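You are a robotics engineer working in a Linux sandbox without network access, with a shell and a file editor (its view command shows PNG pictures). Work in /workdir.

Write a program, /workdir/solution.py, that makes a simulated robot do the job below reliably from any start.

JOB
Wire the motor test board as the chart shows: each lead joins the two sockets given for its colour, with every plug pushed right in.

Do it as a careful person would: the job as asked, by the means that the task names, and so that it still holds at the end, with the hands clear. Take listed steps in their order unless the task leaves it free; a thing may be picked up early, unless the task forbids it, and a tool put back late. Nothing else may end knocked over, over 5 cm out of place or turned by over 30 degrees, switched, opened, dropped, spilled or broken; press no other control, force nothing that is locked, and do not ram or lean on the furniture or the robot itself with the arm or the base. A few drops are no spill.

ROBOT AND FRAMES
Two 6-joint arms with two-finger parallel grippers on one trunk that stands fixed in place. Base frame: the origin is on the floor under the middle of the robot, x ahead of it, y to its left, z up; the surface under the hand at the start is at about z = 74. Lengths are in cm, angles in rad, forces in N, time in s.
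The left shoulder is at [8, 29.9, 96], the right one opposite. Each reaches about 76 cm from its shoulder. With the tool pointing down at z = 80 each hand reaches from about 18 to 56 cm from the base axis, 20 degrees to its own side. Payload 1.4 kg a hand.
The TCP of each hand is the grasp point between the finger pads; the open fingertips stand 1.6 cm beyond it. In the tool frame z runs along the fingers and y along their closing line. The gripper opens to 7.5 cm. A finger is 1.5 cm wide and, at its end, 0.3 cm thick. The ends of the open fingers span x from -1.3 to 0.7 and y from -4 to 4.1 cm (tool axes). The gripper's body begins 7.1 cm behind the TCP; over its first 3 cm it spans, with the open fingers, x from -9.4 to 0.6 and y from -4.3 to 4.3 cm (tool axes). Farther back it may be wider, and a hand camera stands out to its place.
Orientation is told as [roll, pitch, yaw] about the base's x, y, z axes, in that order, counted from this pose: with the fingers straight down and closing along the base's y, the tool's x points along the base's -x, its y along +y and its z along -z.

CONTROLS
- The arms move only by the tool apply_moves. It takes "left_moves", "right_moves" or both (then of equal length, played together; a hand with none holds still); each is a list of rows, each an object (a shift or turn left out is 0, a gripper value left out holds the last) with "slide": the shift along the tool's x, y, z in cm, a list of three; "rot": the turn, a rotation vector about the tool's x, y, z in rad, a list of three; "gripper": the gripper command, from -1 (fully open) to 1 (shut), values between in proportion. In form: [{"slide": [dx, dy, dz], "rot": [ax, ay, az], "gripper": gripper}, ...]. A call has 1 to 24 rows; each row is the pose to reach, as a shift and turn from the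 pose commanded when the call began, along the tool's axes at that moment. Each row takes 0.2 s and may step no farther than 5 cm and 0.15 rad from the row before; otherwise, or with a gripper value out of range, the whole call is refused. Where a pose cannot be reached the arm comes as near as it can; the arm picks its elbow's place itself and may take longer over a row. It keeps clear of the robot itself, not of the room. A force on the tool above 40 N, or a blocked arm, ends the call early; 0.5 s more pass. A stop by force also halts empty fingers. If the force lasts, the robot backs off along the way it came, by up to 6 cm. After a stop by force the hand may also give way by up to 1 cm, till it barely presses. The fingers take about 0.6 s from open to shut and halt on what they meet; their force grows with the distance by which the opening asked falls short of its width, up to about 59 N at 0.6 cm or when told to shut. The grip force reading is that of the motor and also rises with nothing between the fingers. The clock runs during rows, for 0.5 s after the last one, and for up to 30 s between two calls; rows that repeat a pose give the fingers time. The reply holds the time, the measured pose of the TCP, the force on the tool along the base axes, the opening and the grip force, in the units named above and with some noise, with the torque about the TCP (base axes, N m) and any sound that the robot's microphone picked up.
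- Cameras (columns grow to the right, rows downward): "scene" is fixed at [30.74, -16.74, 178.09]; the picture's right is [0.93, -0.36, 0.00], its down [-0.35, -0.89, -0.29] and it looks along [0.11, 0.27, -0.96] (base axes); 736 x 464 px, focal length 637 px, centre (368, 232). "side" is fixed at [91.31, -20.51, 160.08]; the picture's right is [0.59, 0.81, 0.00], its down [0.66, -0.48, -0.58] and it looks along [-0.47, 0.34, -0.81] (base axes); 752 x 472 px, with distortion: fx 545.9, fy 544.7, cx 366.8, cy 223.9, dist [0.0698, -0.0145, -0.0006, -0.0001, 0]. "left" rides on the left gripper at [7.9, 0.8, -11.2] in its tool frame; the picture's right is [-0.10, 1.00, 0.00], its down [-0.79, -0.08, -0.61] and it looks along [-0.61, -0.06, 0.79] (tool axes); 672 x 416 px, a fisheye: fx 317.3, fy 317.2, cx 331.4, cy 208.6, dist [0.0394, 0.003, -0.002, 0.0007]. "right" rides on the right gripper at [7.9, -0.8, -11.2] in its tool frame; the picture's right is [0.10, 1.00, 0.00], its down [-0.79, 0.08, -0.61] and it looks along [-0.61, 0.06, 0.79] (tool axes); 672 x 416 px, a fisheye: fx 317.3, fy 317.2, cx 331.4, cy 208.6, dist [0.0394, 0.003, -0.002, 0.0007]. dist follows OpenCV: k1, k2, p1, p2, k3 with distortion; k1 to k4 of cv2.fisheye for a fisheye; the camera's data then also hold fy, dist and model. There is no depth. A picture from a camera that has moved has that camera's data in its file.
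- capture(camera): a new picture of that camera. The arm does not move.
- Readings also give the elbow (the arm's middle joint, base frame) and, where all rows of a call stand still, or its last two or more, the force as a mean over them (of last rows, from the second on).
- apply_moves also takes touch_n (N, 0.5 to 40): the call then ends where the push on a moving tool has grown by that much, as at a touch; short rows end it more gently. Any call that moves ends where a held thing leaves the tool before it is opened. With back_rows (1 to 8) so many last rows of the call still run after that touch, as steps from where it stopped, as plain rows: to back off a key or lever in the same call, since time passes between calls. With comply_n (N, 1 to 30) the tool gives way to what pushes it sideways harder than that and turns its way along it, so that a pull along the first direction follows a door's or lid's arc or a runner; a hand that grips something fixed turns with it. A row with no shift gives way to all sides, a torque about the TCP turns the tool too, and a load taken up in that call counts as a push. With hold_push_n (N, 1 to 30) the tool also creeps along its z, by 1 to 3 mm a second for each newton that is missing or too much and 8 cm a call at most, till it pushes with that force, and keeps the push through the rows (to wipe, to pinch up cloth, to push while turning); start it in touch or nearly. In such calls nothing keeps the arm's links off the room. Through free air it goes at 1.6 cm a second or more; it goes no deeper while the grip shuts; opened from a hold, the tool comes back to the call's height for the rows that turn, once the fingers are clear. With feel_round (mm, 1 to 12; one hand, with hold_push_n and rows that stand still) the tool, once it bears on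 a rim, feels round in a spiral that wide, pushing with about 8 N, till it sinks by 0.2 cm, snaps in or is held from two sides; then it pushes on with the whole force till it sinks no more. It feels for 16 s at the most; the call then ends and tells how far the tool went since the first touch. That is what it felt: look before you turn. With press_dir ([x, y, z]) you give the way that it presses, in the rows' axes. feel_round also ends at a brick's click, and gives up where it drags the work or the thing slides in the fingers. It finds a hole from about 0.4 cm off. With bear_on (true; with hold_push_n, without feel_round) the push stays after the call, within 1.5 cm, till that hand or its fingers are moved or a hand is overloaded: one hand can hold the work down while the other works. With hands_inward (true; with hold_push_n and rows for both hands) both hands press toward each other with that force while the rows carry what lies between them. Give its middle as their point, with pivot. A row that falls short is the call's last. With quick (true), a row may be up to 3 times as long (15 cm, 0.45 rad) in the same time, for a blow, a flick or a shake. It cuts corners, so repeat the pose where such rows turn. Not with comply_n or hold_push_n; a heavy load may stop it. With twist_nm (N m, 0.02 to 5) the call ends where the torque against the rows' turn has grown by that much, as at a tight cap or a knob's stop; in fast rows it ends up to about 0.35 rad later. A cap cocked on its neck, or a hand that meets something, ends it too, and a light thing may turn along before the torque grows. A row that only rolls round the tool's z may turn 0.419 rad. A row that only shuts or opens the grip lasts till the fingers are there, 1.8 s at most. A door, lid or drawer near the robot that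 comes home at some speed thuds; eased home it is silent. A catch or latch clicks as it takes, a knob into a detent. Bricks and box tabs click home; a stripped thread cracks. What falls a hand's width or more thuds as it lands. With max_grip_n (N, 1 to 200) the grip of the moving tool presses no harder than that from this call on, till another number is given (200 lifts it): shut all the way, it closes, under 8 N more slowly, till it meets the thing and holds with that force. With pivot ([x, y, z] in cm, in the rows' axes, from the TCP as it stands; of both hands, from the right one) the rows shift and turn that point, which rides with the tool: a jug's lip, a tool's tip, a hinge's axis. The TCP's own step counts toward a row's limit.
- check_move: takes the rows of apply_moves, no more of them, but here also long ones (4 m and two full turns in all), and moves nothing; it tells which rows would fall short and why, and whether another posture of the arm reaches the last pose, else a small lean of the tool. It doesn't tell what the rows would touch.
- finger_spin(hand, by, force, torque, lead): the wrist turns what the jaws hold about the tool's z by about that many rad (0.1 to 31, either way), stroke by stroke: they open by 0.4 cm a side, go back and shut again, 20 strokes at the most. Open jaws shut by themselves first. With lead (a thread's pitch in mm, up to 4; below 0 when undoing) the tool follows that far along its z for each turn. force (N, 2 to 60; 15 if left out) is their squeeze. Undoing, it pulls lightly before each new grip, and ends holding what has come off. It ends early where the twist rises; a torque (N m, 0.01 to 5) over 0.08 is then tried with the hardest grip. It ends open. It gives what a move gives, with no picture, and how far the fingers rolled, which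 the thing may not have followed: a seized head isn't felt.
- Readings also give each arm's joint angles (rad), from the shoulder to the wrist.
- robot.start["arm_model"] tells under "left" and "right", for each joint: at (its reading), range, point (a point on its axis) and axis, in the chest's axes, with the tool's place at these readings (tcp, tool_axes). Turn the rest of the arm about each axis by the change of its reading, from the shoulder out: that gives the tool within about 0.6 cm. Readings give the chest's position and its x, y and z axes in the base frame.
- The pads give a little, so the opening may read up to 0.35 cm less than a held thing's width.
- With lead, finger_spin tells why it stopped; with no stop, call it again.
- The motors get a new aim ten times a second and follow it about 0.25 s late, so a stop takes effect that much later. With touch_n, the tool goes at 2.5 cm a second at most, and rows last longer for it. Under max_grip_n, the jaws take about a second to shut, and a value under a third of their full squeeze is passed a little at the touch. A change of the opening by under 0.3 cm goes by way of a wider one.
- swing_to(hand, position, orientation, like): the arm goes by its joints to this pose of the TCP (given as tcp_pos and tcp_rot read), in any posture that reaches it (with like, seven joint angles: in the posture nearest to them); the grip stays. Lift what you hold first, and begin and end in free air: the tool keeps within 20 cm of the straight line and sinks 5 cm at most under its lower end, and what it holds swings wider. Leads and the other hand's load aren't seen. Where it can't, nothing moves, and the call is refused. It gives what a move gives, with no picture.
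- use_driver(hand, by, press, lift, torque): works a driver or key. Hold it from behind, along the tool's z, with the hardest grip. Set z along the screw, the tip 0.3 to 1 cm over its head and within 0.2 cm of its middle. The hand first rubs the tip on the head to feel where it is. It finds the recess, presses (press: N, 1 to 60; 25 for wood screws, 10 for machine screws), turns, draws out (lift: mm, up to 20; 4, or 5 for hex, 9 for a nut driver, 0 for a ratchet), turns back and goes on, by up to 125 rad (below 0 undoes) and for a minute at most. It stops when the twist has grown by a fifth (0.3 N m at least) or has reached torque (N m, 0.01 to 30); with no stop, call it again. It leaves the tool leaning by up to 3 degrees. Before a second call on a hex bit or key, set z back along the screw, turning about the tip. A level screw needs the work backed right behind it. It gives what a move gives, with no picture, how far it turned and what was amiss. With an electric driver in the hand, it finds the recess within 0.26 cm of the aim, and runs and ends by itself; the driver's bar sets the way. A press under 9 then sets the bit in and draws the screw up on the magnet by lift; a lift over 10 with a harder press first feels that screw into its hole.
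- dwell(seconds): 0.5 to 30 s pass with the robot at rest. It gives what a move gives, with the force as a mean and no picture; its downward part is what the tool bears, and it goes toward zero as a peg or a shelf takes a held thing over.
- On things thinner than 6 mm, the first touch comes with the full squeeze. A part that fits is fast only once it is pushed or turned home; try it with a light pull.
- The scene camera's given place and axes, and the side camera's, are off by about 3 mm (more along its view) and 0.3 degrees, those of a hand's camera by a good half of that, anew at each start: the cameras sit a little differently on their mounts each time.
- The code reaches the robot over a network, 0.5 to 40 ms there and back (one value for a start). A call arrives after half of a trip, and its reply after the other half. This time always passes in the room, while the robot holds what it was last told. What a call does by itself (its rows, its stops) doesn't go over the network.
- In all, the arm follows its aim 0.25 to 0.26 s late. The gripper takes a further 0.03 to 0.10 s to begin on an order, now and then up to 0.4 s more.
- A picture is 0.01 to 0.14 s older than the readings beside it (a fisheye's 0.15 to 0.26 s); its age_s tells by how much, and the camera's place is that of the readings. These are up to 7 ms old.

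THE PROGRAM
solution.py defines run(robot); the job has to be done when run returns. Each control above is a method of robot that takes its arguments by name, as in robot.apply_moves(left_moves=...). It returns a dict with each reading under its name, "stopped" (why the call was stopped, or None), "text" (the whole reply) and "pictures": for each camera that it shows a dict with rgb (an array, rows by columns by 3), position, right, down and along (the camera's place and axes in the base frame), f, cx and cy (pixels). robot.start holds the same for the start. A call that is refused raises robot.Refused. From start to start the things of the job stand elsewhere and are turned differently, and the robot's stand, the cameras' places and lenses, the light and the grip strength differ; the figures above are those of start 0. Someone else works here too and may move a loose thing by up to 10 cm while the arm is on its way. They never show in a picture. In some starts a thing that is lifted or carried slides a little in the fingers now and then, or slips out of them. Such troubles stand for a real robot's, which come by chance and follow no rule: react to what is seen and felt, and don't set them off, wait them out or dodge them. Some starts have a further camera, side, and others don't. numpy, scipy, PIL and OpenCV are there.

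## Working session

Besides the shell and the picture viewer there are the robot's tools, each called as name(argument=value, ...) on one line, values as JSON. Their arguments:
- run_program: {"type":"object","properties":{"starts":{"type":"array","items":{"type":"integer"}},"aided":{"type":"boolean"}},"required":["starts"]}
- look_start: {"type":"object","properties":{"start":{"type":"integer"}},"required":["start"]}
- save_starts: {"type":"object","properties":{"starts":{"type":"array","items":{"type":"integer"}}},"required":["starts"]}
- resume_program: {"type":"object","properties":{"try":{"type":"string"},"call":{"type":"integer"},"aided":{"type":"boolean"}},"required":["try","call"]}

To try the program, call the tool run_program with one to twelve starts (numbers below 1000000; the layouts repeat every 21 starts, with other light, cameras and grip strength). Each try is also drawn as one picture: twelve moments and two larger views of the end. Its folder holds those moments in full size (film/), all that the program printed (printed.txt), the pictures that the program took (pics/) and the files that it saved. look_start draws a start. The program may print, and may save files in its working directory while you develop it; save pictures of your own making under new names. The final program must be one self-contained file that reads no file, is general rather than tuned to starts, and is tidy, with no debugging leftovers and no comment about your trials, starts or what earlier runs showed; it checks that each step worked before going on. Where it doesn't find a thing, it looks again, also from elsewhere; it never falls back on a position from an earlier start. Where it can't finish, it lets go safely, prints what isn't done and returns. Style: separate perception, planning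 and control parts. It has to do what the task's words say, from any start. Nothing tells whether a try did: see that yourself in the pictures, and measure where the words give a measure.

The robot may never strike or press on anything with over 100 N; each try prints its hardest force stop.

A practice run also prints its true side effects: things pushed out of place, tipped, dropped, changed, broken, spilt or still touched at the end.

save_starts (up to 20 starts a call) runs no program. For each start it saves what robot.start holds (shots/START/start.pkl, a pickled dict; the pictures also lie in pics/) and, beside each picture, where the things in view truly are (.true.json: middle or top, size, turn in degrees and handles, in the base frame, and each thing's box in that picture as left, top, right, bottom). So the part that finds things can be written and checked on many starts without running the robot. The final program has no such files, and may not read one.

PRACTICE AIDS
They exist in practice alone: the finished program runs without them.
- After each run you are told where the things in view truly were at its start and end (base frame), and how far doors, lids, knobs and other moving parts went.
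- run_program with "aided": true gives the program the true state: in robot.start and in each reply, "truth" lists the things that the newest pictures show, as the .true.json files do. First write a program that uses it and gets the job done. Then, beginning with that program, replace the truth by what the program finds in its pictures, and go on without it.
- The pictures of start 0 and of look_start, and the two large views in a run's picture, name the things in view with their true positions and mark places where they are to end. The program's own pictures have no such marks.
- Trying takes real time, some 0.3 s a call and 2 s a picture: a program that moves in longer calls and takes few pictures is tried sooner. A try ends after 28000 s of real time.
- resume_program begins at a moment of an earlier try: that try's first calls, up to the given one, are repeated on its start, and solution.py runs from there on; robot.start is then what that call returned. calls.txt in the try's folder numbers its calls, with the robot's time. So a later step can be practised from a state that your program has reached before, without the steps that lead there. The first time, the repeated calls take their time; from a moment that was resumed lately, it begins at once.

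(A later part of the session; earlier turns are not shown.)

```bash
cd /workdir; cat src/22_plugs.py src/24_leads.py
```

```text
# ----------------------------------------------------------------------------------------------
# Perception: plugs
# ----------------------------------------------------------------------------------------------

# For each coloured lead: hue, its tolerance (degrees) and the saturation at which it begins.
HUES = {"red": (4, 15, 0.2), "yellow": (54, 13, 0.3), "green": (130, 45, 0.13), "blue": (224, 17, 0.15)}
COLOURS = (*HUES, "black")


def ramp(x, low, high):
    return np.clip((x - low) / (high - low), 0, 1)


def unlike(rgb, colour):
    """For each pixel, how plainly it isn't of a plug of this colour (0 to 1); a dark one may be of any."""
    hue, saturation, value = cv2.split(cv2.cvtColor(rgb.astype(np.float32), cv2.COLOR_RGB2HSV))
    if colour == "black":
        return np.maximum(ramp(saturation * value, 35, 60), ramp(value, 130, 180))
    middle, width, least = HUES[colour]
    like = np.exp(-(((hue - middle + 180) % 360 - 180) / (width + 6)) ** 4) * ramp(saturation, least, least + 0.15)
    return (1 - like) * ramp(value, 45, 75)


@dataclass
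class Plug:
    """A plug: the middle of its body, the way its pin points, and how well the pictures match."""
    colour: str
    centre: np.ndarray
    axis: np.ndarray
    score: float = 0.0

    @property
    def tip(self):
        return self.centre + PIN_TIP * self.axis

    @property
    def tail(self):
        return self.centre - (BODY_LENGTH / 2 + SLEEVE_LENGTH) * self.axis

    def corners(self):
        """Of a box round its body, then of one round its pin and its sleeve."""
        frame = Pose(self.centre, tool_axes(self.axis, LEFT + 0.01 * AHEAD))
        signs = np.array(list(itertools.product((1, -1), repeat=3)))
        return (frame.out(signs * (BODY_WIDTH, BODY_WIDTH, BODY_LENGTH) / 2), frame.out(signs * (0.2, 0.2, PIN_TIP)))

    def seen_from(self, frame):
        return Plug(self.colour, frame.into(self.centre), self.axis @ frame.R, self.score)

    def carried_by(self, frame):
        return Plug(self.colour, frame.out(self.centre), frame.R @ self.axis, self.score)


class Evidence:
    """For each pixel of a view, how much it looks like each lead and like a bright pin (0 to 1)."""

    def __init__(self, view, distance):
        self.view, self.maps, self._votes = view, {}, {}
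        scale = view.focal[0] / distance  # pixels a cm
        rgb = view.rgb.astype(np.float32)
        hue, saturation, value = cv2.split(cv2.cvtColor(rgb, cv2.COLOR_RGB2HSV))
        chroma, coloured = saturation * value, 0
        near = np.ones((2 * int(0.35 * scale) + 1,) * 2)
        for colour, (middle, width, least) in HUES.items():
            like = np.exp(-(((hue - middle + 180) % 360 - 180) / width) ** 4) \
                * ramp(chroma / (value + 12), least, least + 0.15)
            strength = like * chroma
            self.maps[colour] = ramp(strength / (cv2.dilate(strength, near) + 6), 0.15, 0.7)
            coloured = np.maximum(coloured, like)
        plain = 1 - cv2.dilate(coloured, np.ones((3, 3)))
        ratio = self._against_ground(rgb, plain * ~view.hidden, scale)
        lighter, cooler = ratio.mean(axis=2), cv2.GaussianBlur(ratio[..., 2] - ratio[..., 0], (0, 0), 0.7)
        self.maps["black"] = np.maximum(ramp(-lighter, 0.08, 0.45), ramp(cooler, 0.04, 0.12)) * plain
        self.maps["pin"] = ramp(lighter, 0.05, 0.45) * plain

    @staticmethod
    def _against_ground(rgb, usable, scale):
        """The logarithm of each pixel over the ground round it."""
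        size, level = rgb.shape[1::-1], np.log(rgb + 8)
        weight = usable
        for layer, tolerance in ((level.mean(axis=2) - 4.2, 0.15), (level[..., 2] - level[..., 0], 0.08)):
            coded = np.clip(128 + 80 * layer[::4, ::4], 0, 255).astype(np.uint8)
            usual = (cv2.resize(cv2.medianBlur(coded, 2 * int(scale) + 1), size) - 127.5) / 80
            weight = weight * np.exp(-((layer - usual) / tolerance) ** 2)
        weight = (weight + 1e-3).astype(np.float32)[..., None]
        small = cv2.resize(np.dstack([level * weight, weight]), None, fx=0.25, fy=0.25, interpolation=cv2.INTER_AREA)
        ground = cv2.resize(cv2.GaussianBlur(small, (0, 0), 0.4 * scale), size)
        return level - ground[..., :3] / ground[..., 3:]

    def votes(self, colour):
        """Three layers: for (0.5) or against (-0.5) the lead, the same for a pin, and in view."""
        if colour not in self._votes:
            layers = np.dstack([self.maps[colour] - 0.5, self.maps["pin"] - 0.5, np.ones_like(self.maps["pin"])])
            self._votes[colour] = (layers * ~self.view.hidden[..., None]).astype(np.float32)
        return self._votes[colour]


def edge_weights(outline, blur, where):
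    """Weights just inside (adding up to 1) and just outside (to -1) of a signed distance's zero."""
    w = -outline * np.exp(-0.5 * (outline / blur) ** 2) * where
    return np.where(w > 0, w / w[w > 0].sum(), -w / w[w < 0].sum()).astype(np.float32)


def plug_parts(along, across):
    """Weights over a plug's picture for its two sides, front, shoulders, tail and pin."""
    end, off = BODY_LENGTH / 2, np.abs(across)
    flank, within = off - BODY_WIDTH / 2 - 0.05, np.abs(along) < end - 0.1
    return np.array([
        edge_weights(flank, 0.3, within & (across > 0.15)),
        edge_weights(flank, 0.3, within & (across < -0.15)),
        edge_weights(along - end, 0.4, off < 0.6),
        edge_weights(-along - end, 0.35, (off > 0.4) & (off < 0.65)),
        edge_weights(off - np.interp(along, (-2.6, -1.5), (0.26, 0.45)), 0.3, (along < -1.7) & (along > -3.5)),
        edge_weights(off - 0.24, 0.25, (along > end + 0.3) & (along < PIN_TIP))])


class PlugEye:
    """Finds plugs and fits their poses to several views at once."""

    ALONG, ACROSS = np.arange(-3.4, 3.3, 0.2), np.arange(-1.4, 1.41, 0.175)
    SHARES = np.array([0.22, 0.22, 0.22, 0.08, 0.13, 0.13])  # of the parts, in a plug's score
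    STEP = 0.2  # cm a pixel, of the plan in which plugs are sought

    def __init__(self):
        self.parts = plug_parts(*np.meshgrid(self.ALONG, self.ACROSS, indexing="ij")).reshape(6, -1).T
        u, v = np.meshgrid(*[np.arange(-19, 20) * self.STEP] * 2, indexing="ij")
        self.yaws = np.arange(32) * np.pi / 16
        self.filters = [plug_parts(u * np.cos(a) + v * np.sin(a), v * np.cos(a) - u * np.sin(a))
                        * self.SHARES[:, None, None].astype(np.float32) for a in self.yaws]

    def scores(self, evidence, colour, centres, axes):
        """For each pose and part, how well one view bears it out (1 at best) and how much of it is
        in view."""
        view = evidence.view
        sight = unit(centres - view.pose.p)
        side = cross(axes, sight)
        slant = np.minimum(np.abs((axes * sight).sum(1)) / (norm(side) + 1e-6), 1.5)
        along = self.ALONG + 0.5 * slant[:, None] * np.interp(
            self.ALONG, (-2.6, -1.5, 1.5, 3.1), (0, -1, 1, 0))
        spine = view.project(centres[:, None] + along[..., None] * axes[:, None])
        rib = (view.project(centres + 0.5 * unit(side)) - view.project(centres - 0.5 * unit(side)))
        uv = (spine[:, :, None] + self.ACROSS[:, None] * rib[:, None, None]).reshape(len(centres), -1, 2)
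        votes = cv2.remap(evidence.votes(colour), uv.astype(np.float32), None, cv2.INTER_LINEAR)
        return (np.c_[votes[..., 0] @ self.parts[:, :5], votes[..., 1] @ self.parts[:, 5]],
                votes[..., 2] @ np.abs(self.parts) / 2)

    def _joint(self, evidences, colour, centres, axes):
        """Sharper views count for more."""
        total, seen = 0, 0
        for evidence in evidences:
            weight = min(evidence.view.focal[0] / norm(centres[0] - evidence.view.pose.p), 16) ** 2
            score, part = self.scores(evidence, colour, centres, axes)
            total, seen = total + weight * score, seen + weight * part
        return total, seen

    def fit(self, evidences, colour, poses_of, spread, cost=None, rounds=9, tries=90):
        """The best plug among those that poses_of makes of small numbers, of about this spread."""
        random = np.random.default_rng(0)
        middle, scatter = np.zeros(len(spread)), np.diag(np.square(spread, dtype=float))
        scale = max(self._joint(evidences, colour, *poses_of(middle[None]))[1][0] @ self.SHARES, 30.0)
        for _ in range(rounds):
            trials = random.multivariate_normal(middle, scatter, tries)
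            centres, axes = poses_of(trials)
            value = self._joint(evidences, colour, centres, axes)[0] @ self.SHARES / scale
            value = value - (cost(centres, axes) if cost else 0)
            best = trials[np.argsort(-value)[:tries // 6]]
            middle, scatter = best.mean(0), 0.3 * scatter + 0.9 * np.cov(best.T)
        centres, axes = poses_of(middle[None])
        total, seen = self._joint(evidences, colour, centres, axes)
        parts = total[0] / np.maximum(seen[0], 30.0)
        plug = Plug(colour, centres[0], axes[0], float(parts @ self.SHARES + parts[[0, 1, 2, 4]].min()) / 2)
        plug.parts = parts  #DEV
        return plug

    def refine(self, evidences, plug, reach=0.25, rise=0.25):
        """A loose plug's pose near a guess; where the views leave it open, it lies level and low."""
        side = unit(cross(UP, plug.axis))

        def poses_of(x):
            return plug.centre + x[:, :3], unit(plug.axis + x[:, 3:4] * side + x[:, 4:] * cross(plug.axis, side))

        def cost(centres, axes):
            lift = centres[:, 2] - LYING_Z
            sunk = np.maximum(np.abs(axes[:, 2]) * BODY_LENGTH / 2 - lift, 0)
            return 0.04 * np.minimum(np.abs(lift), 1) + 0.15 * np.abs(axes[:, 2]) + 0.5 * sunk
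        return self.fit(evidences, plug.colour, poses_of, [reach, reach, rise, 0.12, 0.4 * rise], cost)

    def plan(self, evidences, colour, points):
        """The views' mean votes at a grid of points."""
        total = sum(evidence.view.sample(points, evidence.votes(colour))
                    * (evidence.view.focal[0] / norm(points - evidence.view.pose.p)[..., None]) ** 2
                    for evidence in evidences)
        return (total[..., :2] / np.maximum(total[..., 2:], 10)).astype(np.float32)

    def search(self, evidences, colour, frame, low, high, count):
        """The likeliest plugs in a rectangle of a level frame, at its height."""
        x, y = np.meshgrid(np.arange(low[0], high[0], self.STEP), np.arange(low[1], high[1], self.STEP),
                           indexing="ij")
        points = frame.out(np.dstack([x, y, 0 * x]))
        plan = self.plan(evidences, colour, points)
        responses = np.array([cv2.filter2D(plan[..., 0], -1, f[:5].sum(0)) + cv2.filter2D(plan[..., 1], -1, f[5])
                              for f in self.filters])
        best, found = responses.max(axis=0), []
        for _ in range(count):
            i, j = np.unravel_index(best.argmax(), best.shape)
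            if best[i, j] < 0.17:
                break
            axis = frame.R @ heading(self.yaws[responses[:, i, j].argmax()])
            found.append(max((self.refine(evidences, Plug(colour, points[i, j], way)) for way in (axis, -axis)),
                             key=lambda plug: plug.score))
            best[norm(points - points[i, j]) < 2.2] = 0
        found.sort(key=lambda plug: -plug.score)
        return [plug for i, plug in enumerate(found)
                if plug.score > 0.25 and all(norm(plug.centre - other.centre) > 2.0 for other in found[:i])]


# ----------------------------------------------------------------------------------------------
# Perception: leads
# ----------------------------------------------------------------------------------------------

@dataclass
class Lead:
    """A lead on the bench: its plugs (the left one first), points along it from one to the other,
    and how clearly its colour shows at each of them. One plug may be all that was found of it."""
    plugs: list
    line: np.ndarray
    showing: np.ndarray

    def balls(self):
        """Centres and radii of balls that fill it."""
        along = np.r_[np.linspace(-1.0, 1.0, 5), -1.9, 1.9, 2.4, 2.9]
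        ends = [np.c_[plug.centre + np.outer(along, plug.axis), np.where(np.abs(along) < 1.5, 0.62, 0.25)]
                for plug in self.plugs]
        return np.vstack(ends + [np.c_[self.line[:, :2], np.tile((BENCH_Z + 0.2, 0.2), (len(self.line), 1))]])

    def crossings(self, other):
        """The points at which the two cross, and for each whether this is the one whose colour breaks off."""
        gaps, found = norm(self.line[:, None] - other.line), []
        runs, count = ndimage.label(gaps.min(1) < 0.6)
        for run, in ndimage.find_objects(runs, count):
            ends = self.line[[max(run.start - 1, 0), min(run.stop, len(self.line) - 1)]]
            nearest = np.clip(norm(ends[:, None] - other.line).argmin(1), 2, len(other.line) - 3)
            sides = cross(other.line[nearest + 2] - other.line[nearest - 2], ends - other.line[nearest])[:, 2]
            if sides.prod() < 0:
                found.append((self.line[run].mean(0),
                              self.showing[run].min() < other.showing[gaps[run].min(0) < 0.6].min()))
        return found

    def lies_under(self, other):
        return any(under for _, under in self.crossings(other))

    def uncrossed(self, end, leads):
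        """The place of one plug at which its cable is off the lead that it crosses first; None if it
        passes under that."""
        plug = self.plugs[end]
        crossings = [(norm(point - plug.centre), point, under, other) for other in leads if other is not self
                     for point, under in self.crossings(other)]
        reach, point, under, other = min(crossings, key=lambda crossing: crossing[0])
        if under:
            return None
        beside = other.line[(np.abs(norm(other.line - point) - reach) + 0.5 * norm(other.line - plug.centre)).argmin()]
        way = unit(beside - point)
        over = cross(UP, way) * np.sign(cross(plug.centre - point, way)[2])
        axis = unit(reach * way + 3.0 * over)
        return Plug(plug.colour, point + reach * axis + BODY_WIDTH / 2 * UP, axis)


class LeadEye:
    """Finds leads on the bench: two plugs of a colour with the right length of cable between them."""

    LOW, HIGH = (-36, -46), (-3, 36)  # of the stretch of bench that is searched, in the board frame

    def __init__(self, board):
        self.plug_eye = PlugEye()
        self.frame = Pose(np.r_[board.p[:2], LYING_Z + 0.1], board.R)
        x, y = np.meshgrid(*map(np.arange, self.LOW, self.HIGH, [PlugEye.STEP] * 2), indexing="ij")
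        self.grid = self.frame.out(np.dstack([x, y, 0 * x - 0.35]))
        cells = np.arange(x.size).reshape(x.shape)
        links = [(cells[:-1], cells[1:]), (cells[:, :-1], cells[:, 1:]), (cells[:-1, :-1], cells[1:, 1:]),
                 (cells[:-1, 1:], cells[1:, :-1])]
        self.links = np.hstack([(a.ravel(), b.ravel()) for a, b in links])

    def _cell(self, point):
        return int(norm((self.grid - point)[..., :2]).argmin())

    def find(self, evidences, colour):
        """The lead of this colour, or None."""
        plugs = self.plug_eye.search(evidences, colour, self.frame, self.LOW, self.HIGH, 7 if colour == "black" else 4)
        note_plugs("found", plugs)  #DEV
        shows = self.plug_eye.plan(evidences, colour, self.grid)[..., 0] + 0.5
        points, toll = self.grid.reshape(-1, 3), 1 + 8 * (1 - shows.ravel()) ** 2
        a, b = self.links
        graph = sparse.csr_matrix(((toll[a] + toll[b]) * norm(points[a] - points[b]), (a, b)), (len(toll),) * 2)
        tails, best, lead = [self._cell(plug.tail) for plug in plugs], 1.3, None
        for i, first in enumerate(plugs[:-1]):
            before = csgraph.dijkstra(graph, False, tails[i], return_predecessors=True)[1]
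            for j, second in enumerate(plugs[i + 1:], i + 1):
                path = [tails[j]]
                while before[path[-1]] >= 0:
                    path.append(before[path[-1]])
                cable = ndimage.uniform_filter1d(points[path], 5, axis=0, mode="nearest")
                length = norm(np.diff(cable, axis=0)).sum()
                score = (first.score + second.score + shows.ravel()[path].mean()
                         - 0.15 * max(abs(length - CABLE_LENGTH) - 1.5, 0))
                if score > best:
                    best, lead = score, self._lead([second, first], cable, shows)
                    lead.dev = (score, length)  #DEV
        if not lead and plugs and plugs[0].score > 0.55:
            return self._lead(plugs[:1], np.zeros((0, 3)), shows)
        return lead

    def _lead(self, plugs, cable, shows):
        ends = [plug.centre + np.outer(np.arange(1.2, -2.3, -0.2), plug.axis) for plug in plugs]
        line = np.vstack([ends[0], cable] + [end[::-1] for end in ends[1:]]) * (1, 1, 0) + BENCH_Z * UP
        showing = ndimage.map_coordinates(shows, ((self.frame.into(line)[:, :2] - self.LOW) / PlugEye.STEP).T, order=1)
        if plugs[0].colour == "black":  # it never shows well next to a colour; that colour has to tell
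            showing[:] = 0.5
        return Lead(sorted(plugs, key=lambda plug: -self.frame.into(plug.centre)[1]), line, showing)

    def find_again(self, view, plug):
        """A lying plug in a view from close by: about where it was, else some way off; or None."""
        evidence = Evidence(view, norm(plug.centre - view.pose.p))
        found = self._close_fit(evidence, plug)
        if not found:
            frame = Pose(np.r_[plug.centre[:2], LYING_Z], np.eye(3))
            fits = [self._close_fit(evidence, guess)
                    for guess in self.plug_eye.search([evidence], plug.colour, frame, (-12, -12), (12, 12), 5)]
            found = max((fit for fit in fits if fit and fit.score > 0.42), key=lambda fit: fit.score, default=None)
        return found

    def _close_fit(self, evidence, guess):
        if guess.colour == "black":  # its shadow is as dark as itself, but has no sharp edge
            view, tool = evidence.view.at(evidence.view.pose), Pose(guess.centre, tool_axes(-UP, guess.axis))
            coloured = ndimage.binary_opening(np.max([evidence.maps[colour] for colour in HUES], axis=0) > 0.5)
            view.hidden = view.hidden | ndimage.binary_dilation(coloured, iterations=4)
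            plug = fit_outline([view], guess.seen_from(tool), tool, (0.5, 0.5, 0.08, 0.04, 0.08))
            plug.score *= not view.sample(plug.centre[None, None], coloured.astype(np.uint8)).any()
        else:
            plug = self.plug_eye.refine([evidence], guess, 0.5, 0.08)
        note_plugs("close", [plug])  #DEV
        return plug if plug.score > 0.36 and norm(plug.centre - guess.centre) < 2.2 else None
```

```bash
cd /workdir; cat /tmp/b4.py; echo ------; cat /tmp/b5.py; echo ------; cat /tmp/b1.py; echo ------; cat /tmp/b2.py; echo -----; cat /tmp/b3.py; echo ----; cat surveys.py
```

```text
import sys; sys.path.insert(0,'/workdir')
from surveys import *
part=int(sys.argv[1]); out=[]
def newmaps(e,scale=7.9):
    rgb=e.view.rgb.astype(np.float32); L=cv2.GaussianBlur(np.log(rgb.mean(2)+8),(0,0),0.5)
    k=cv2.getStructuringElement(cv2.MORPH_ELLIPSE,(2*int(.45*scale)+1,)*2)
    col=np.max([e.maps[c] for c in HUES],0); plain=1-cv2.dilate(col,np.ones((5,5)))
    thin=ramp(cv2.morphologyEx(L,cv2.MORPH_BLACKHAT,k),0.06,0.3)*plain
    pin=ramp(cv2.morphologyEx(L,cv2.MORPH_TOPHAT,k),0.08,0.35)*plain
    return thin,pin
def peaks(eye,resp,points,n=14):
    best=resp.max(0).copy(); P=[]
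    for _ in range(n):
        i,j=np.unravel_index(best.argmax(),best.shape); P.append((points[i,j],eye.yaws[resp[:,i,j].argmax()],best[i,j])); best[norm(points-points[i,j])<2.2]=-9
    return P
if __name__=='__main__':
  for i,s in list(enumerate(S))[part::2]:
    T=[(p,a) for c,p,a in s['tp'] if c=='black']
    if len(T)!=2 or any(a is None for p,a in T): continue
    le=LeadEye(s['ks'][-1]['board']); eye=le.plug_eye; ev=evs(s); points=le.grid+0.35*UP; res={}
    old=eye.plan(ev,'black',points)
    for e in ev: e.maps['thin'],e.maps['pin']=newmaps(e); e._votes={}
    new=eye.plan(ev,'thin',points); low=eye.plan(ev,'thin',le.grid)
    np.savez_compressed(f'/tmp/plan_{i}.npz',old=old,new=new,low=low,points=points.astype(np.float32),T=np.array(T))
------
import sys; sys.path.insert(0,'/workdir')
from devutil import *
u, v = np.meshgrid(*[np.arange(-25, 26) * 0.2] * 2, indexing="ij"); yaws=np.arange(32)*np.pi/16
def box(a,c,a0,a1,c0,c1):
    w=ramp(a,a0-.1,a0+.1)*ramp(-a,-a1-.1,-a1+.1)*ramp(c,c0-.1,c0+.1)*ramp(-c,-c1-.1,-c1+.1); return (w/w.sum()).astype(np.float32)
def parts(d):
    dark,thin,pin=d['old'][...,0]+.5,d['low'][...,0]+.5,d['new'][...,1]+.5; out=[]
    wide=lambda m: cv2.dilate(m,np.ones((3,3)))
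    thinw,pinw=wide(thin),wide(pin); body=np.maximum(dark,thin)
    for y in yaws:
        a,c=u*np.cos(y)+v*np.sin(y),v*np.cos(y)-u*np.sin(y); f=lambda m,*b: cv2.filter2D(m,-1,box(a,c,*b))
        out.append([f(thinw,-4.2,-1.9,-.1,.1)-.5*(f(thin,-4.2,-2.2,.7,1.1)+f(thin,-4.2,-2.2,-1.1,-.7)),f(body,-1.4,1.4,.2,.6),f(body,-1.4,1.4,-.6,-.2),f(pinw,1.8,3.1,-.1,.1),f(body,2.6,4.6,-.6,.6),
                    np.minimum(f(dark,-1.4,1.4,1.1,1.7),f(dark,-1.4,1.4,-1.7,-1.1))])
    return np.array(out).transpose(1,0,2,3)
def resp(P,w):
    tail,l,r,pin,ahead,side=P; b=np.minimum(l,r)
    return w[0]*np.minimum(tail,(l+r)/2)+w[1]*tail+w[2]*b+w[3]*pin-w[4]*ahead-w[5]*side
W=[(.4,.1,.2,.3,.3,.2),(.5,0,.2,.3,.4,.2),(.3,.2,.2,.3,.3,0),(.6,0,0,.4,.3,0),(0,.35,.35,.3,.3,.2)]
R={w:[] for w in W}
for f in sorted(glob.glob('/tmp/plan_*'),key=lambda f:int(f[10:-4]))[::2]:
    d=dict(np.load(f)); P=parts(d); pts=d['points']
    for w in W:
        r=resp(P,w); best=r.max(0); C=[]
        for _ in range(10):
            i,j=np.unravel_index(best.argmax(),best.shape); C.append((pts[i,j],yaws[r[:,i,j].argmax()],best[i,j])); best[norm(pts-pts[i,j])<2.5]=-9
        fp=max(c[2] for c in C if min(norm(c[0]-p) for p,a in d['T'])>1.3)
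        for p,a in d['T']:
            m=[(k,c[2],norm((c[0]-p)[:2]),np.degrees(np.arccos(np.clip(heading(c[1])@a,-1,1)))) for k,c in enumerate(C) if norm(c[0]-p)<1.3]
            R[w].append((int(f[10:-4]),*(m[0] if m else (99,0,9,99)),fp))
for w in W:
    A=np.array(R[w]); print(w,'rank>1:',[(int(a[0]),int(a[1])) for a in A if a[1]>1],'score',np.percentile(A[:,2],(5,25,50)).round(2),'fp',np.percentile(A[:,5],(50,90,100)).round(2),'err',np.percentile(A[:,3],(50,90)).round(2),np.percentile(A[:,4],(50,90)).round())
------
import sys; sys.path.insert(0,'/workdir')
from surveys import *
part=int(sys.argv[1]); out=[]
for i,s in list(enumerate(S))[part::2]:
    T=[p for c,p,a in s['tp'] if c=='black']
    if len(T)!=2: continue
    eye=LeadEye(s['ks'][-1]['board']); ev=evs(s); got=[]
    lib.note_plugs=lambda k,p: got.extend(p)
    lead=eye.find(ev,'black')
    sc=[max([q.score for q in got if norm(q.centre-p)<1.3],default=0) for p in T]; fp=max([q.score for q in got if min(norm(q.centre-p) for p in T)>1.3],default=0)
    ok=bool(lead) and len(lead.plugs)==2 and all(min(norm(q.centre-p) for p in T)<1.3 for q in lead.plugs)
    out.append((i,s['run'],s['n'],ok,sc,fp,lead and getattr(lead,'dev',None)))
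pickle.dump(out,open(f'/tmp/b1_{part}.pkl','wb'))
------
import pickle,numpy as np
R=sorted(pickle.load(open('/tmp/b1_0.pkl','rb'))+pickle.load(open('/tmp/b1_1.pkl','rb'))); q=(0,5,25,50,75,95,100)
print(len(R),'ok',sum(r[3] for r in R),'true',np.percentile([min(r[4]) for r in R],q).round(2),'false',np.percentile([r[5] for r in R],q).round(2))
for r in R:
    if not r[3] or min(r[4])<0.35: print(r[0],r[1],r[2],r[3],np.round(r[4],2),round(r[5],2),r[6] and np.round(r[6],2))
-----
import sys; sys.path.insert(0,'/workdir')
from surveys import *
rows=[]
for a in sys.argv[1:]:
    i,j=map(int,a.split(':')); s=S[i]; p=[p for c,p,a in s['tp'] if c=='black']; p=sorted(p,key=lambda p:-p[1])[j]; ev=evs(s); ims=[]
    x,y=np.meshgrid(np.arange(5,-5,-.0625),np.arange(5,-5,-.0625),indexing='ij'); G=p+np.dstack([x,y,0*x])
    for e in ev: ims.append(e.view.sample(G)[...,::-1])
    for e in ev: m=(e.view.sample(G,e.maps['black'])*255).astype(np.uint8); ims.append(np.dstack([m,m,m]))
    rows.append(np.hstack(ims))
cv2.imwrite('/workdir/v/a.png',np.vstack(rows))
----
"survey sets: (run, [looks], board, truth plugs)"
from devutil import *
import lib; lib.note_plugs=lambda *a:None
def collect():
    S=[]
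    for d in sorted(glob.glob('/workdir/runs/0[1-9]*')):
        run=os.path.basename(d)
        if int(run[:3])<16 or not os.path.exists(d+'/notes.txt') or not os.path.exists(d+'/log.pkl'): continue
        try: L,K=looks(run)
        except Exception as e: continue
        ns=sorted({int(l[1:].split()[0]) for l in open(d+'/notes.txt') if '] found ' in l}); seen=[]
        for n in ns:
            ks=[K[k] for k in (n-4,n-3,n-1,n) if k in K]
            if len(ks)<4: continue
            th={}
            for k in ks:
                for t in k['truth']: th[(t['name'],tuple(np.round(np.array(t['centre'])/3)) if 'plug' in t['name'] else 0)]=t
            tp=[p for p in trueplugs(list(th.values())) if p[1][2]<76]
            key=tuple(sorted((c,*np.round(p[:2])) for c,p,a in tp))
            if seen.count(key)>=2 or not tp: continue
            seen.append(key); S.append(dict(run=run,n=n,ks=[{a:b for a,b in k.items() if a!='truth'} for k in ks],tp=tp))
    return S
def evs(s): return [Evidence(viewof(k),40) for k in s['ks']]
if __name__=='__main__':
    S=collect(); pickle.dump(S,open('/workdir/v/surveys.pkl','wb')); print(len(S),len({s['run'] for s in S}),sum(any(c=='black' for c,_,_ in s['tp']) for s in S))
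else: S=pickle.load(open('/workdir/v/surveys.pkl','rb'))
```

```bash
cd /workdir; cat src/10_geometry.py src/20_view.py src/23_outline.py
```

```text
"""Wire the motor test board as its chart shows.

Each plug is taken from the bench with the hand leaning along it, stood upright, measured in the
fingers by both hand cameras, set over its socket by eye and pushed home under force control.
Lengths are in cm, angles in rad, forces in N.
"""
import copy
import itertools
from collections import Counter
from dataclasses import dataclass

import cv2
import numpy as np
from scipy import ndimage, sparse
from scipy.optimize import least_squares
from scipy.sparse import csgraph
from scipy.spatial.transform import Rotation

# ----------------------------------------------------------------------------------------------
# Geometry
# ----------------------------------------------------------------------------------------------

AHEAD, LEFT, UP = np.eye(3)
TOOL_DOWN = np.diag([-1.0, 1.0, -1.0])
HANDS = ("left", "right")
SIDE = {"left": 1.0, "right": -1.0}
OTHER = {"left": "right", "right": "left"}
DEG = np.pi / 180


def norm(v):
    return np.linalg.norm(v, axis=-1)


def unit(v):
    v = np.asarray(v, float)
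    return v / (norm(v)[..., None] + 1e-12)


def cross(a, b):
    a, b = np.asarray(a), np.asarray(b)
    return a[..., [1, 2, 0]] * b[..., [2, 0, 1]] - a[..., [2, 0, 1]] * b[..., [1, 2, 0]]


def turn(v):
    """Rotation matrix of a rotation vector."""
    return cv2.Rodrigues(np.asarray(v, float))[0]


def turn_of(R):
    """Rotation vector of a rotation matrix."""
    return Rotation.from_matrix(R).as_rotvec()


def heading(angle):
    return np.array([np.cos(angle), np.sin(angle), 0.0])


def orthonormal(M):
    u, _, vt = np.linalg.svd(np.asarray(M, float))
    return u @ vt


def tool_axes(z, x):
    """Axes with this z, and x as near as can be to the one given."""
    z = unit(z)
    x = unit(x - z * (x @ z))
    return np.array([x, cross(z, x), z]).T


class Pose:
    """A frame: its origin p and its axes, the columns of R."""

    def __init__(self, p, R):
        self.p, self.R = np.asarray(p, float), np.asarray(R, float)

    def __mul__(self, other):
        return Pose(self.p + self.R @ other.p, self.R @ other.R)

    def inv(self):
        return Pose(-self.R.T @ self.p, self.R.T)

    def out(self, points):
        """Points of this frame, told in the outer one."""
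        return np.asarray(points, float) @ self.R.T + self.p

    def into(self, points):
        """Points of the outer frame, told in this one."""
        return (np.asarray(points, float) - self.p) @ self.R

    def shifted(self, d):
        return Pose(self.p + d, self.R)

    def moved(self, twist):
        """Shifted by twist[:3] and turned about its own origin by twist[3:] (outer axes)."""
        return Pose(self.p + twist[:3], turn(twist[3:]) @ self.R)

    def twist_to(self, other):
        return np.r_[other.p - self.p, turn_of(other.R @ self.R.T)]


def box_distance(points, low, high):
    """Signed distance of points from a box."""
    d = np.maximum(np.asarray(low) - points, points - np.asarray(high))
    return norm(np.maximum(d, 0)) + np.minimum(d.max(axis=-1), 0)


# ----------------------------------------------------------------------------------------------
# The shapes of the things
# ----------------------------------------------------------------------------------------------

# Board frame: origin in the middle of the row of sockets, x to the back, y to the left, z up.
MODULES = ("FUSE", "BATTERY", "SWITCH", "MOTOR", "METER")
TERMINALS = (("IN", "OUT"), ("+", "-"), ("IN", "OUT"), ("+", "-"), ("+", "-"))
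MODULE_PITCH, SOCKET_GAP, PANEL_HEIGHT = 9.6, 4.2, 4.0
BENCH_Z = 74.0
SOCKET_NAMES = [f"{m} {t}" for m, pair in zip(MODULES, TERMINALS) for t in pair]
SOCKETS = np.array([[0, (2 - k) * MODULE_PITCH + s * SOCKET_GAP / 2, 0]
                    for k in range(5) for s in (1, -1)])
BOARD_SOLIDS = (
    ((-4.3, -24.7, -9), (10.3, 24.7, -2.8)),  # base plate
    ((-3.0, -23.5, -9), (9.0, 23.5, 0.0)),  # modules
    ((3.5, -23.0, -9), (9.0, 23.0, 2.5)),  # fuse, battery holder, lever, dial
    ((3.5, -13.5, -9), (9.0, -6.0, 4.5)),  # motor
    ((17.0, -40.0, -9), (50.0, 40.0, 40.0)),  # chart
)

BODY_LENGTH, BODY_WIDTH, PIN_LENGTH, SLEEVE_LENGTH = 3.0, 1.2, 1.6, 0.8
PIN_TIP = BODY_LENGTH / 2 + PIN_LENGTH  # from the middle of a plug's body
LYING_Z = BENCH_Z + BODY_WIDTH / 2
CABLE_LENGTH = 33.0

FULL_OPENING = 7.5
CAMERA_IN_TOOL = np.array([7.9, 0.0, -11.2])
CAMERA_DIP = 52.3 * DEG  # of its view, under the level, with the tool straight down
# Cuts through a finger: tool z, least x, greatest x, thickness.
FINGER_CUTS = np.array([[1.45, -0.5, 0.7, 0.3], [0.0, -1.8, 0.7, 0.6], [-2.0, -3.5, 0.7, 1.15],
                        [-3.7, -5.0, 0.7, 1.8], [-4.9, -7.0, 0.7, 2.25], [-5.6, -9.3, 0.7, 2.55],
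                        [-7.0, -9.4, 0.7, 2.55]])
HAND_BODY = np.array(list(itertools.product((-9.4, -4.4, 0.7), (-4.5, 0, 4.5), (-7.1, -10.0))))
HAND_MOTOR = np.array([(-4.4 + 3.3 * np.cos(a), 3.3 * np.sin(a), z)
                       for a in np.arange(6) * np.pi / 3 for z in (-10, -17)])
HAND_CAMERA = np.vstack([CAMERA_IN_TOOL + 2.0 * np.vstack([np.eye(3), -np.eye(3)]), (1.0, 0, -12.0)])


def finger_points(opening, side):
    """Corners of the cuts through one finger, in the tool frame."""
    return np.array([[x, side * (opening / 2 + y), z] for z, x0, x1, thick in FINGER_CUTS
                     for x in (x0, x1) for y in (0, thick)])


def hand_pieces(opening):
    """The corners of convex pieces that make up a hand, in the tool frame."""
    fingers = [finger_points(opening, side) for side in (1, -1)]
    return [finger[i:i + 8] for finger in fingers for i in range(0, len(finger) - 4, 4)] \
        + [HAND_BODY, HAND_MOTOR, HAND_CAMERA]


def hand_points(opening):
    return np.vstack([finger_points(opening, 1), finger_points(opening, -1), HAND_BODY, HAND_MOTOR,
                      HAND_CAMERA])


# ----------------------------------------------------------------------------------------------
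# Perception: cameras
# ----------------------------------------------------------------------------------------------

class View:
    """A picture with its camera's pose and lens."""

    _ray_tables = {}

    def __init__(self, picture):
        axes = np.array([picture["right"], picture["down"], picture["along"]]).T
        self.pose = Pose(picture["position"], orthonormal(axes))
        self.focal = np.array([picture["f"], picture.get("fy", picture["f"])])
        self.centre = np.array([picture["cx"], picture["cy"]])
        self.fisheye = picture.get("model") == "fisheye"
        self.dist = np.array(picture.get("dist", np.zeros(5)), float)
        self.rgb = np.ascontiguousarray(picture["rgb"])
        self.hidden = np.zeros(self.rgb.shape[:2], bool)  # where the robot is in the way

    def at(self, pose):
        view = copy.copy(self)
        view.pose = pose
        return view

    def project(self, points):
        x, y, z = np.moveaxis(self.pose.into(points), -1, 0)
        k = self.dist
        if self.fisheye:
            r = np.hypot(x, y) + 1e-9
            t = np.minimum(np.arctan2(r, z), 1.7)
            s = t * t
            gain = t * (1 + s * (k[0] + s * (k[1] + s * (k[2] + s * k[3])))) / r
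            return np.stack([x * gain, y * gain], -1) * self.focal + self.centre
        z = np.maximum(z, 1e-3)
        x, y = x / z, y / z
        s = np.minimum(x * x + y * y, 1.5)
        gain = 1 + s * (k[0] + s * (k[1] + s * k[4]))
        return np.stack([x * gain + 2 * k[2] * x * y + k[3] * (s + 2 * x * x),
                         y * gain + 2 * k[3] * x * y + k[2] * (s + 2 * y * y)],
                        -1) * self.focal + self.centre

    def rays(self, pixels):
        m = np.asarray(pixels, float).reshape(-1, 1, 2)
        K = np.array([[self.focal[0], 0, self.centre[0]], [0, self.focal[1], self.centre[1]],
                      [0, 0, 1]])
        flat = (cv2.fisheye.undistortPoints if self.fisheye else cv2.undistortPoints)(m, K, self.dist)
        return unit(np.c_[flat[:, 0], np.ones(len(m))]) @ self.pose.R.T

    def fine_rays(self):
        """The rays through a grid twice as fine as the pixels, in the camera's axes."""
        key = (*self.focal, *self.centre)
        if key not in self._ray_tables:
            height, width = self.rgb.shape[:2]
            grid = np.dstack(np.meshgrid(np.arange(2 * width), np.arange(2 * height))) / 2 - 0.25
            rays = self.rays(grid) @ self.pose.R
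            self._ray_tables[key] = rays.reshape(2 * height, 2 * width, 3).astype(np.float32)
        return self._ray_tables[key]

    def hide(self, corners, margin=3):
        """Mark the convex body with these corners as being in the way."""
        corners = np.asarray(corners)
        pairs = corners[:, None] + (corners - corners[:, None]) * np.array([0, 0.25, 0.5])[:, None, None, None]
        ahead = pairs.reshape(-1, 3)[self.pose.into(pairs.reshape(-1, 3))[:, 2] > 0.3]
        if len(ahead):
            hull = cv2.convexHull(np.clip(self.project(ahead), -3000, 3000).astype(np.int32))
            cover = self.hidden.astype(np.uint8)
            cv2.fillConvexPoly(cover, hull, 1)
            cv2.polylines(cover, [hull], True, 1, 2 * margin)
            self.hidden = cover > 0

    def on_level(self, pixels, z):
        rays = self.rays(pixels)
        return self.pose.p + rays * ((z - self.pose.p[2]) / rays[:, 2:])

    def sample(self, points, image=None):
        """The picture (or an image of its size) at a two-dimensional array of points."""
        uv = self.project(points).astype(np.float32)
        return cv2.remap(self.rgb if image is None else image, uv, None, cv2.INTER_LINEAR)


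# ----------------------------------------------------------------------------------------------
# Perception: a plug's outline, for one that is held or stands in a socket
# ----------------------------------------------------------------------------------------------

def outline(sight):
    """Stretches of a plug's outline, as seen along this line of its own frame (x along the pin, y and
    z through the flats): their ends, and their outward normals."""
    rounding, stretches = 0.12, []
    core = np.array([BODY_LENGTH, BODY_WIDTH, BODY_WIDTH]) / 2 - rounding
    for edge, half, pieces in zip(np.eye(3), core, (3, 2, 2)):
        for normal in np.outer((1, -1), unit(cross(edge, sight))):
            middle = np.sign(normal) * core * (1 - edge) + rounding * normal
            marks = middle + np.outer(np.linspace(-half, half, pieces + 1), edge)
            stretches += [(a, b, normal) for a, b in zip(marks, marks[1:])]
    side, slant = unit(cross(AHEAD, sight)), sight[0] / norm(sight[1:])
    root, collar = BODY_LENGTH / 2 + 0.1 + 0.6 * max(slant, 0), BODY_LENGTH / 2 + 0.1 - 0.6 * min(slant, 0)
    for normal in (side, -side):
        marks = np.outer(np.linspace(root, PIN_TIP - 0.15, 3), AHEAD) + 0.2 * normal
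        stretches += [(a, b, normal) for a, b in zip(marks, marks[1:])]
        stretches.append((0.31 * normal - collar * AHEAD,
                          0.24 * normal - (BODY_LENGTH / 2 + SLEEVE_LENGTH) * AHEAD, normal))
    forward = unit(AHEAD - sight * sight[0])
    tip = (PIN_TIP - 0.2) * AHEAD + 0.18 * forward
    return np.array(stretches + [(tip - 0.12 * side, tip + 0.12 * side, forward)])


class OutlineView:
    """Tells how well a view shows edges along the outline of a plug near a given frame."""

    SAMPLES = 5
    INSIDE = np.array(list(itertools.product(np.linspace(-1.1, 1.1, 6), (-0.25, 0.25), (-0.25, 0.25))))

    def __init__(self, view, frame, colour, roll):
        self.view, rolled = view, turn(roll * AHEAD)
        a, b, normals = outline(unit(-frame.into(view.pose.p)) @ rolled).transpose(1, 0, 2) @ rolled.T
        self.points = a[:, None] + (b - a)[:, None] * ((np.arange(self.SAMPLES) + 0.5) / self.SAMPLES)[:, None]
        first, last, beside = (view.project(frame.out(p)) for p in (a, b, a + 0.1 * normals))
        across = unit((last - first) @ [[0, 1], [-1, 0]])
        self.normals = (across * np.sign(((beside - first) * across).sum(1))[:, None]).astype(np.float32)
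        self.weights = norm(last - first)
        self.level = np.log(view.rgb.astype(np.float32) + 20)
        self.visible = cv2.blur((~view.hidden).astype(np.float32), (3, 3))
        self.foreign = np.dstack([unlike(view.rgb, colour) * self.visible, self.visible]).astype(np.float32)
        self._slopes = {}

    def slopes(self, blur):
        if blur not in self._slopes:
            smooth = cv2.GaussianBlur(self.level, (0, 0), blur)
            self._slopes[blur] = [cv2.Sobel(smooth, -1, *way) * (self.visible * np.hypot(blur, 0.8) / 3.2)[..., None]
                                  for way in ((1, 0), (0, 1))]
        return self._slopes[blur]

    def strengths(self, origins, axes, blur):
        """For each pose and stretch, how clear an edge there is (0 to 1)."""
        points = origins[:, None] + self.points.reshape(-1, 3) @ axes.transpose(0, 2, 1)
        uv = self.view.project(points).astype(np.float32)
        dx, dy = (cv2.remap(slope, uv, None, cv2.INTER_LINEAR).reshape(len(uv), -1, self.SAMPLES, 3).mean(2)
                  for slope in self.slopes(blur))
        nx, ny = self.normals.T[..., None]
        step = np.maximum(norm(dx * nx + dy * ny) - 0.5 * norm(dx * ny - dy * nx), 0)
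        return step / (step + 0.5)

    def miscoloured(self, origins, axes):
        """For each pose, how much of the body that is in view has another colour."""
        foreign, seen = self.view.sample(origins[:, None] + self.INSIDE @ axes.transpose(0, 2, 1), self.foreign).mean(1).T
        return foreign / np.maximum(seen, 0.3)

    def extent(self, frame):
        """How much of the outline is in view, in pixels; no less than half of it."""
        in_view = self.view.sample(frame.out(self.points), self.visible).mean(1)
        return max(in_view @ self.weights, self.weights.sum() / 2)


def fit_outline(views, guess, tool, spread, roll=0.0):
    """The pose of a plug whose flats face along a tool's y, but for a roll. The guess is told in the
    tool's frame; the spread is how far off it may be, along the plug, across the fingers' gap and along
    it (cm), and in pitch and yaw."""
    frame = tool * Pose(guess.centre, np.roll(tool_axes(guess.axis, LEFT), 1, axis=1))
    eyes, spread = [OutlineView(view, frame, guess.colour, roll) for view in views], np.array(spread)
    scale = [eye.extent(frame) for eye in eyes]

    def poses_of(x):
        R = Rotation.from_rotvec(np.c_[0 * x[:, 0], x[:, 3:]]).as_matrix()
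        return frame.out(x[:, :3] + 1.2 * (AHEAD - R[..., 0])), frame.R @ R

    def matches(x, blur):
        poses = poses_of(x)
        return np.array([eye.strengths(*poses, blur) @ eye.weights / s - 0.25 * eye.miscoloured(*poses)
                         for eye, s in zip(eyes, scale)])
    random = np.random.default_rng(0)
    best = np.zeros((1, 5))
    for step, blur, count in ((1, 2.0, 3000), (0.4, 2.0, 900), (0.25, 1.3, 900), (0.15, 1.3, 600), (0.1, 0.7, 600),
                              (0.06, 0.7, 400), (0.03, 0.7, 400), (0.015, 0.7, 400)):
        trials = np.vstack([best, best[random.integers(len(best), size=count)]
                            + random.normal(size=(count, 5)) * spread * step])
        value = matches(trials, blur).mean(0) - 0.015 * np.log1p((trials / spread) ** 2).sum(1)
        best = trials[np.argsort(-value)[:count // 25]]
    (origin,), (axes,) = poses_of(best[:1])
    scores = [(eye.strengths(origin[None], axes[None], 0.7) @ eye.weights)[0] / eye.extent(Pose(origin, axes))
              - 0.25 * eye.miscoloured(origin[None], axes[None])[0] for eye in eyes]
    plug = Plug(guess.colour, origin, axes[:, 0], float(np.prod(np.maximum(scores, 0)) ** (1 / len(scores))))
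    plug.parts, plug.dev = np.array(scores), (eyes, Pose(origin, axes))  #DEV
    return plug


def fit_held(views, guess, tool, opening):
    """The pose of a held plug. It counts as having slid in the fingers where that fits clearly better.
    If they are wider than its flats, it is held by its edges."""
    roll = np.interp(opening, (1.2, 1.4, 1.55), (0, 20, 45)) * DEG
    cases = (((0.25, 0.15, 0.2, 0.012, 0.01), 0.0), ((0.3, 0.15, 0.3, 0.1, 0.01), 0.03),
             ((0.6, 0.15, 0.5, 0.22, 0.01), 0.035))
    fits = [(fit_outline(views, guess, tool, spread, way), handicap)
            for spread, handicap in cases for way in {roll, -roll}]
    return max(fits, key=lambda fit: fit[0].score - fit[1])[0]
```

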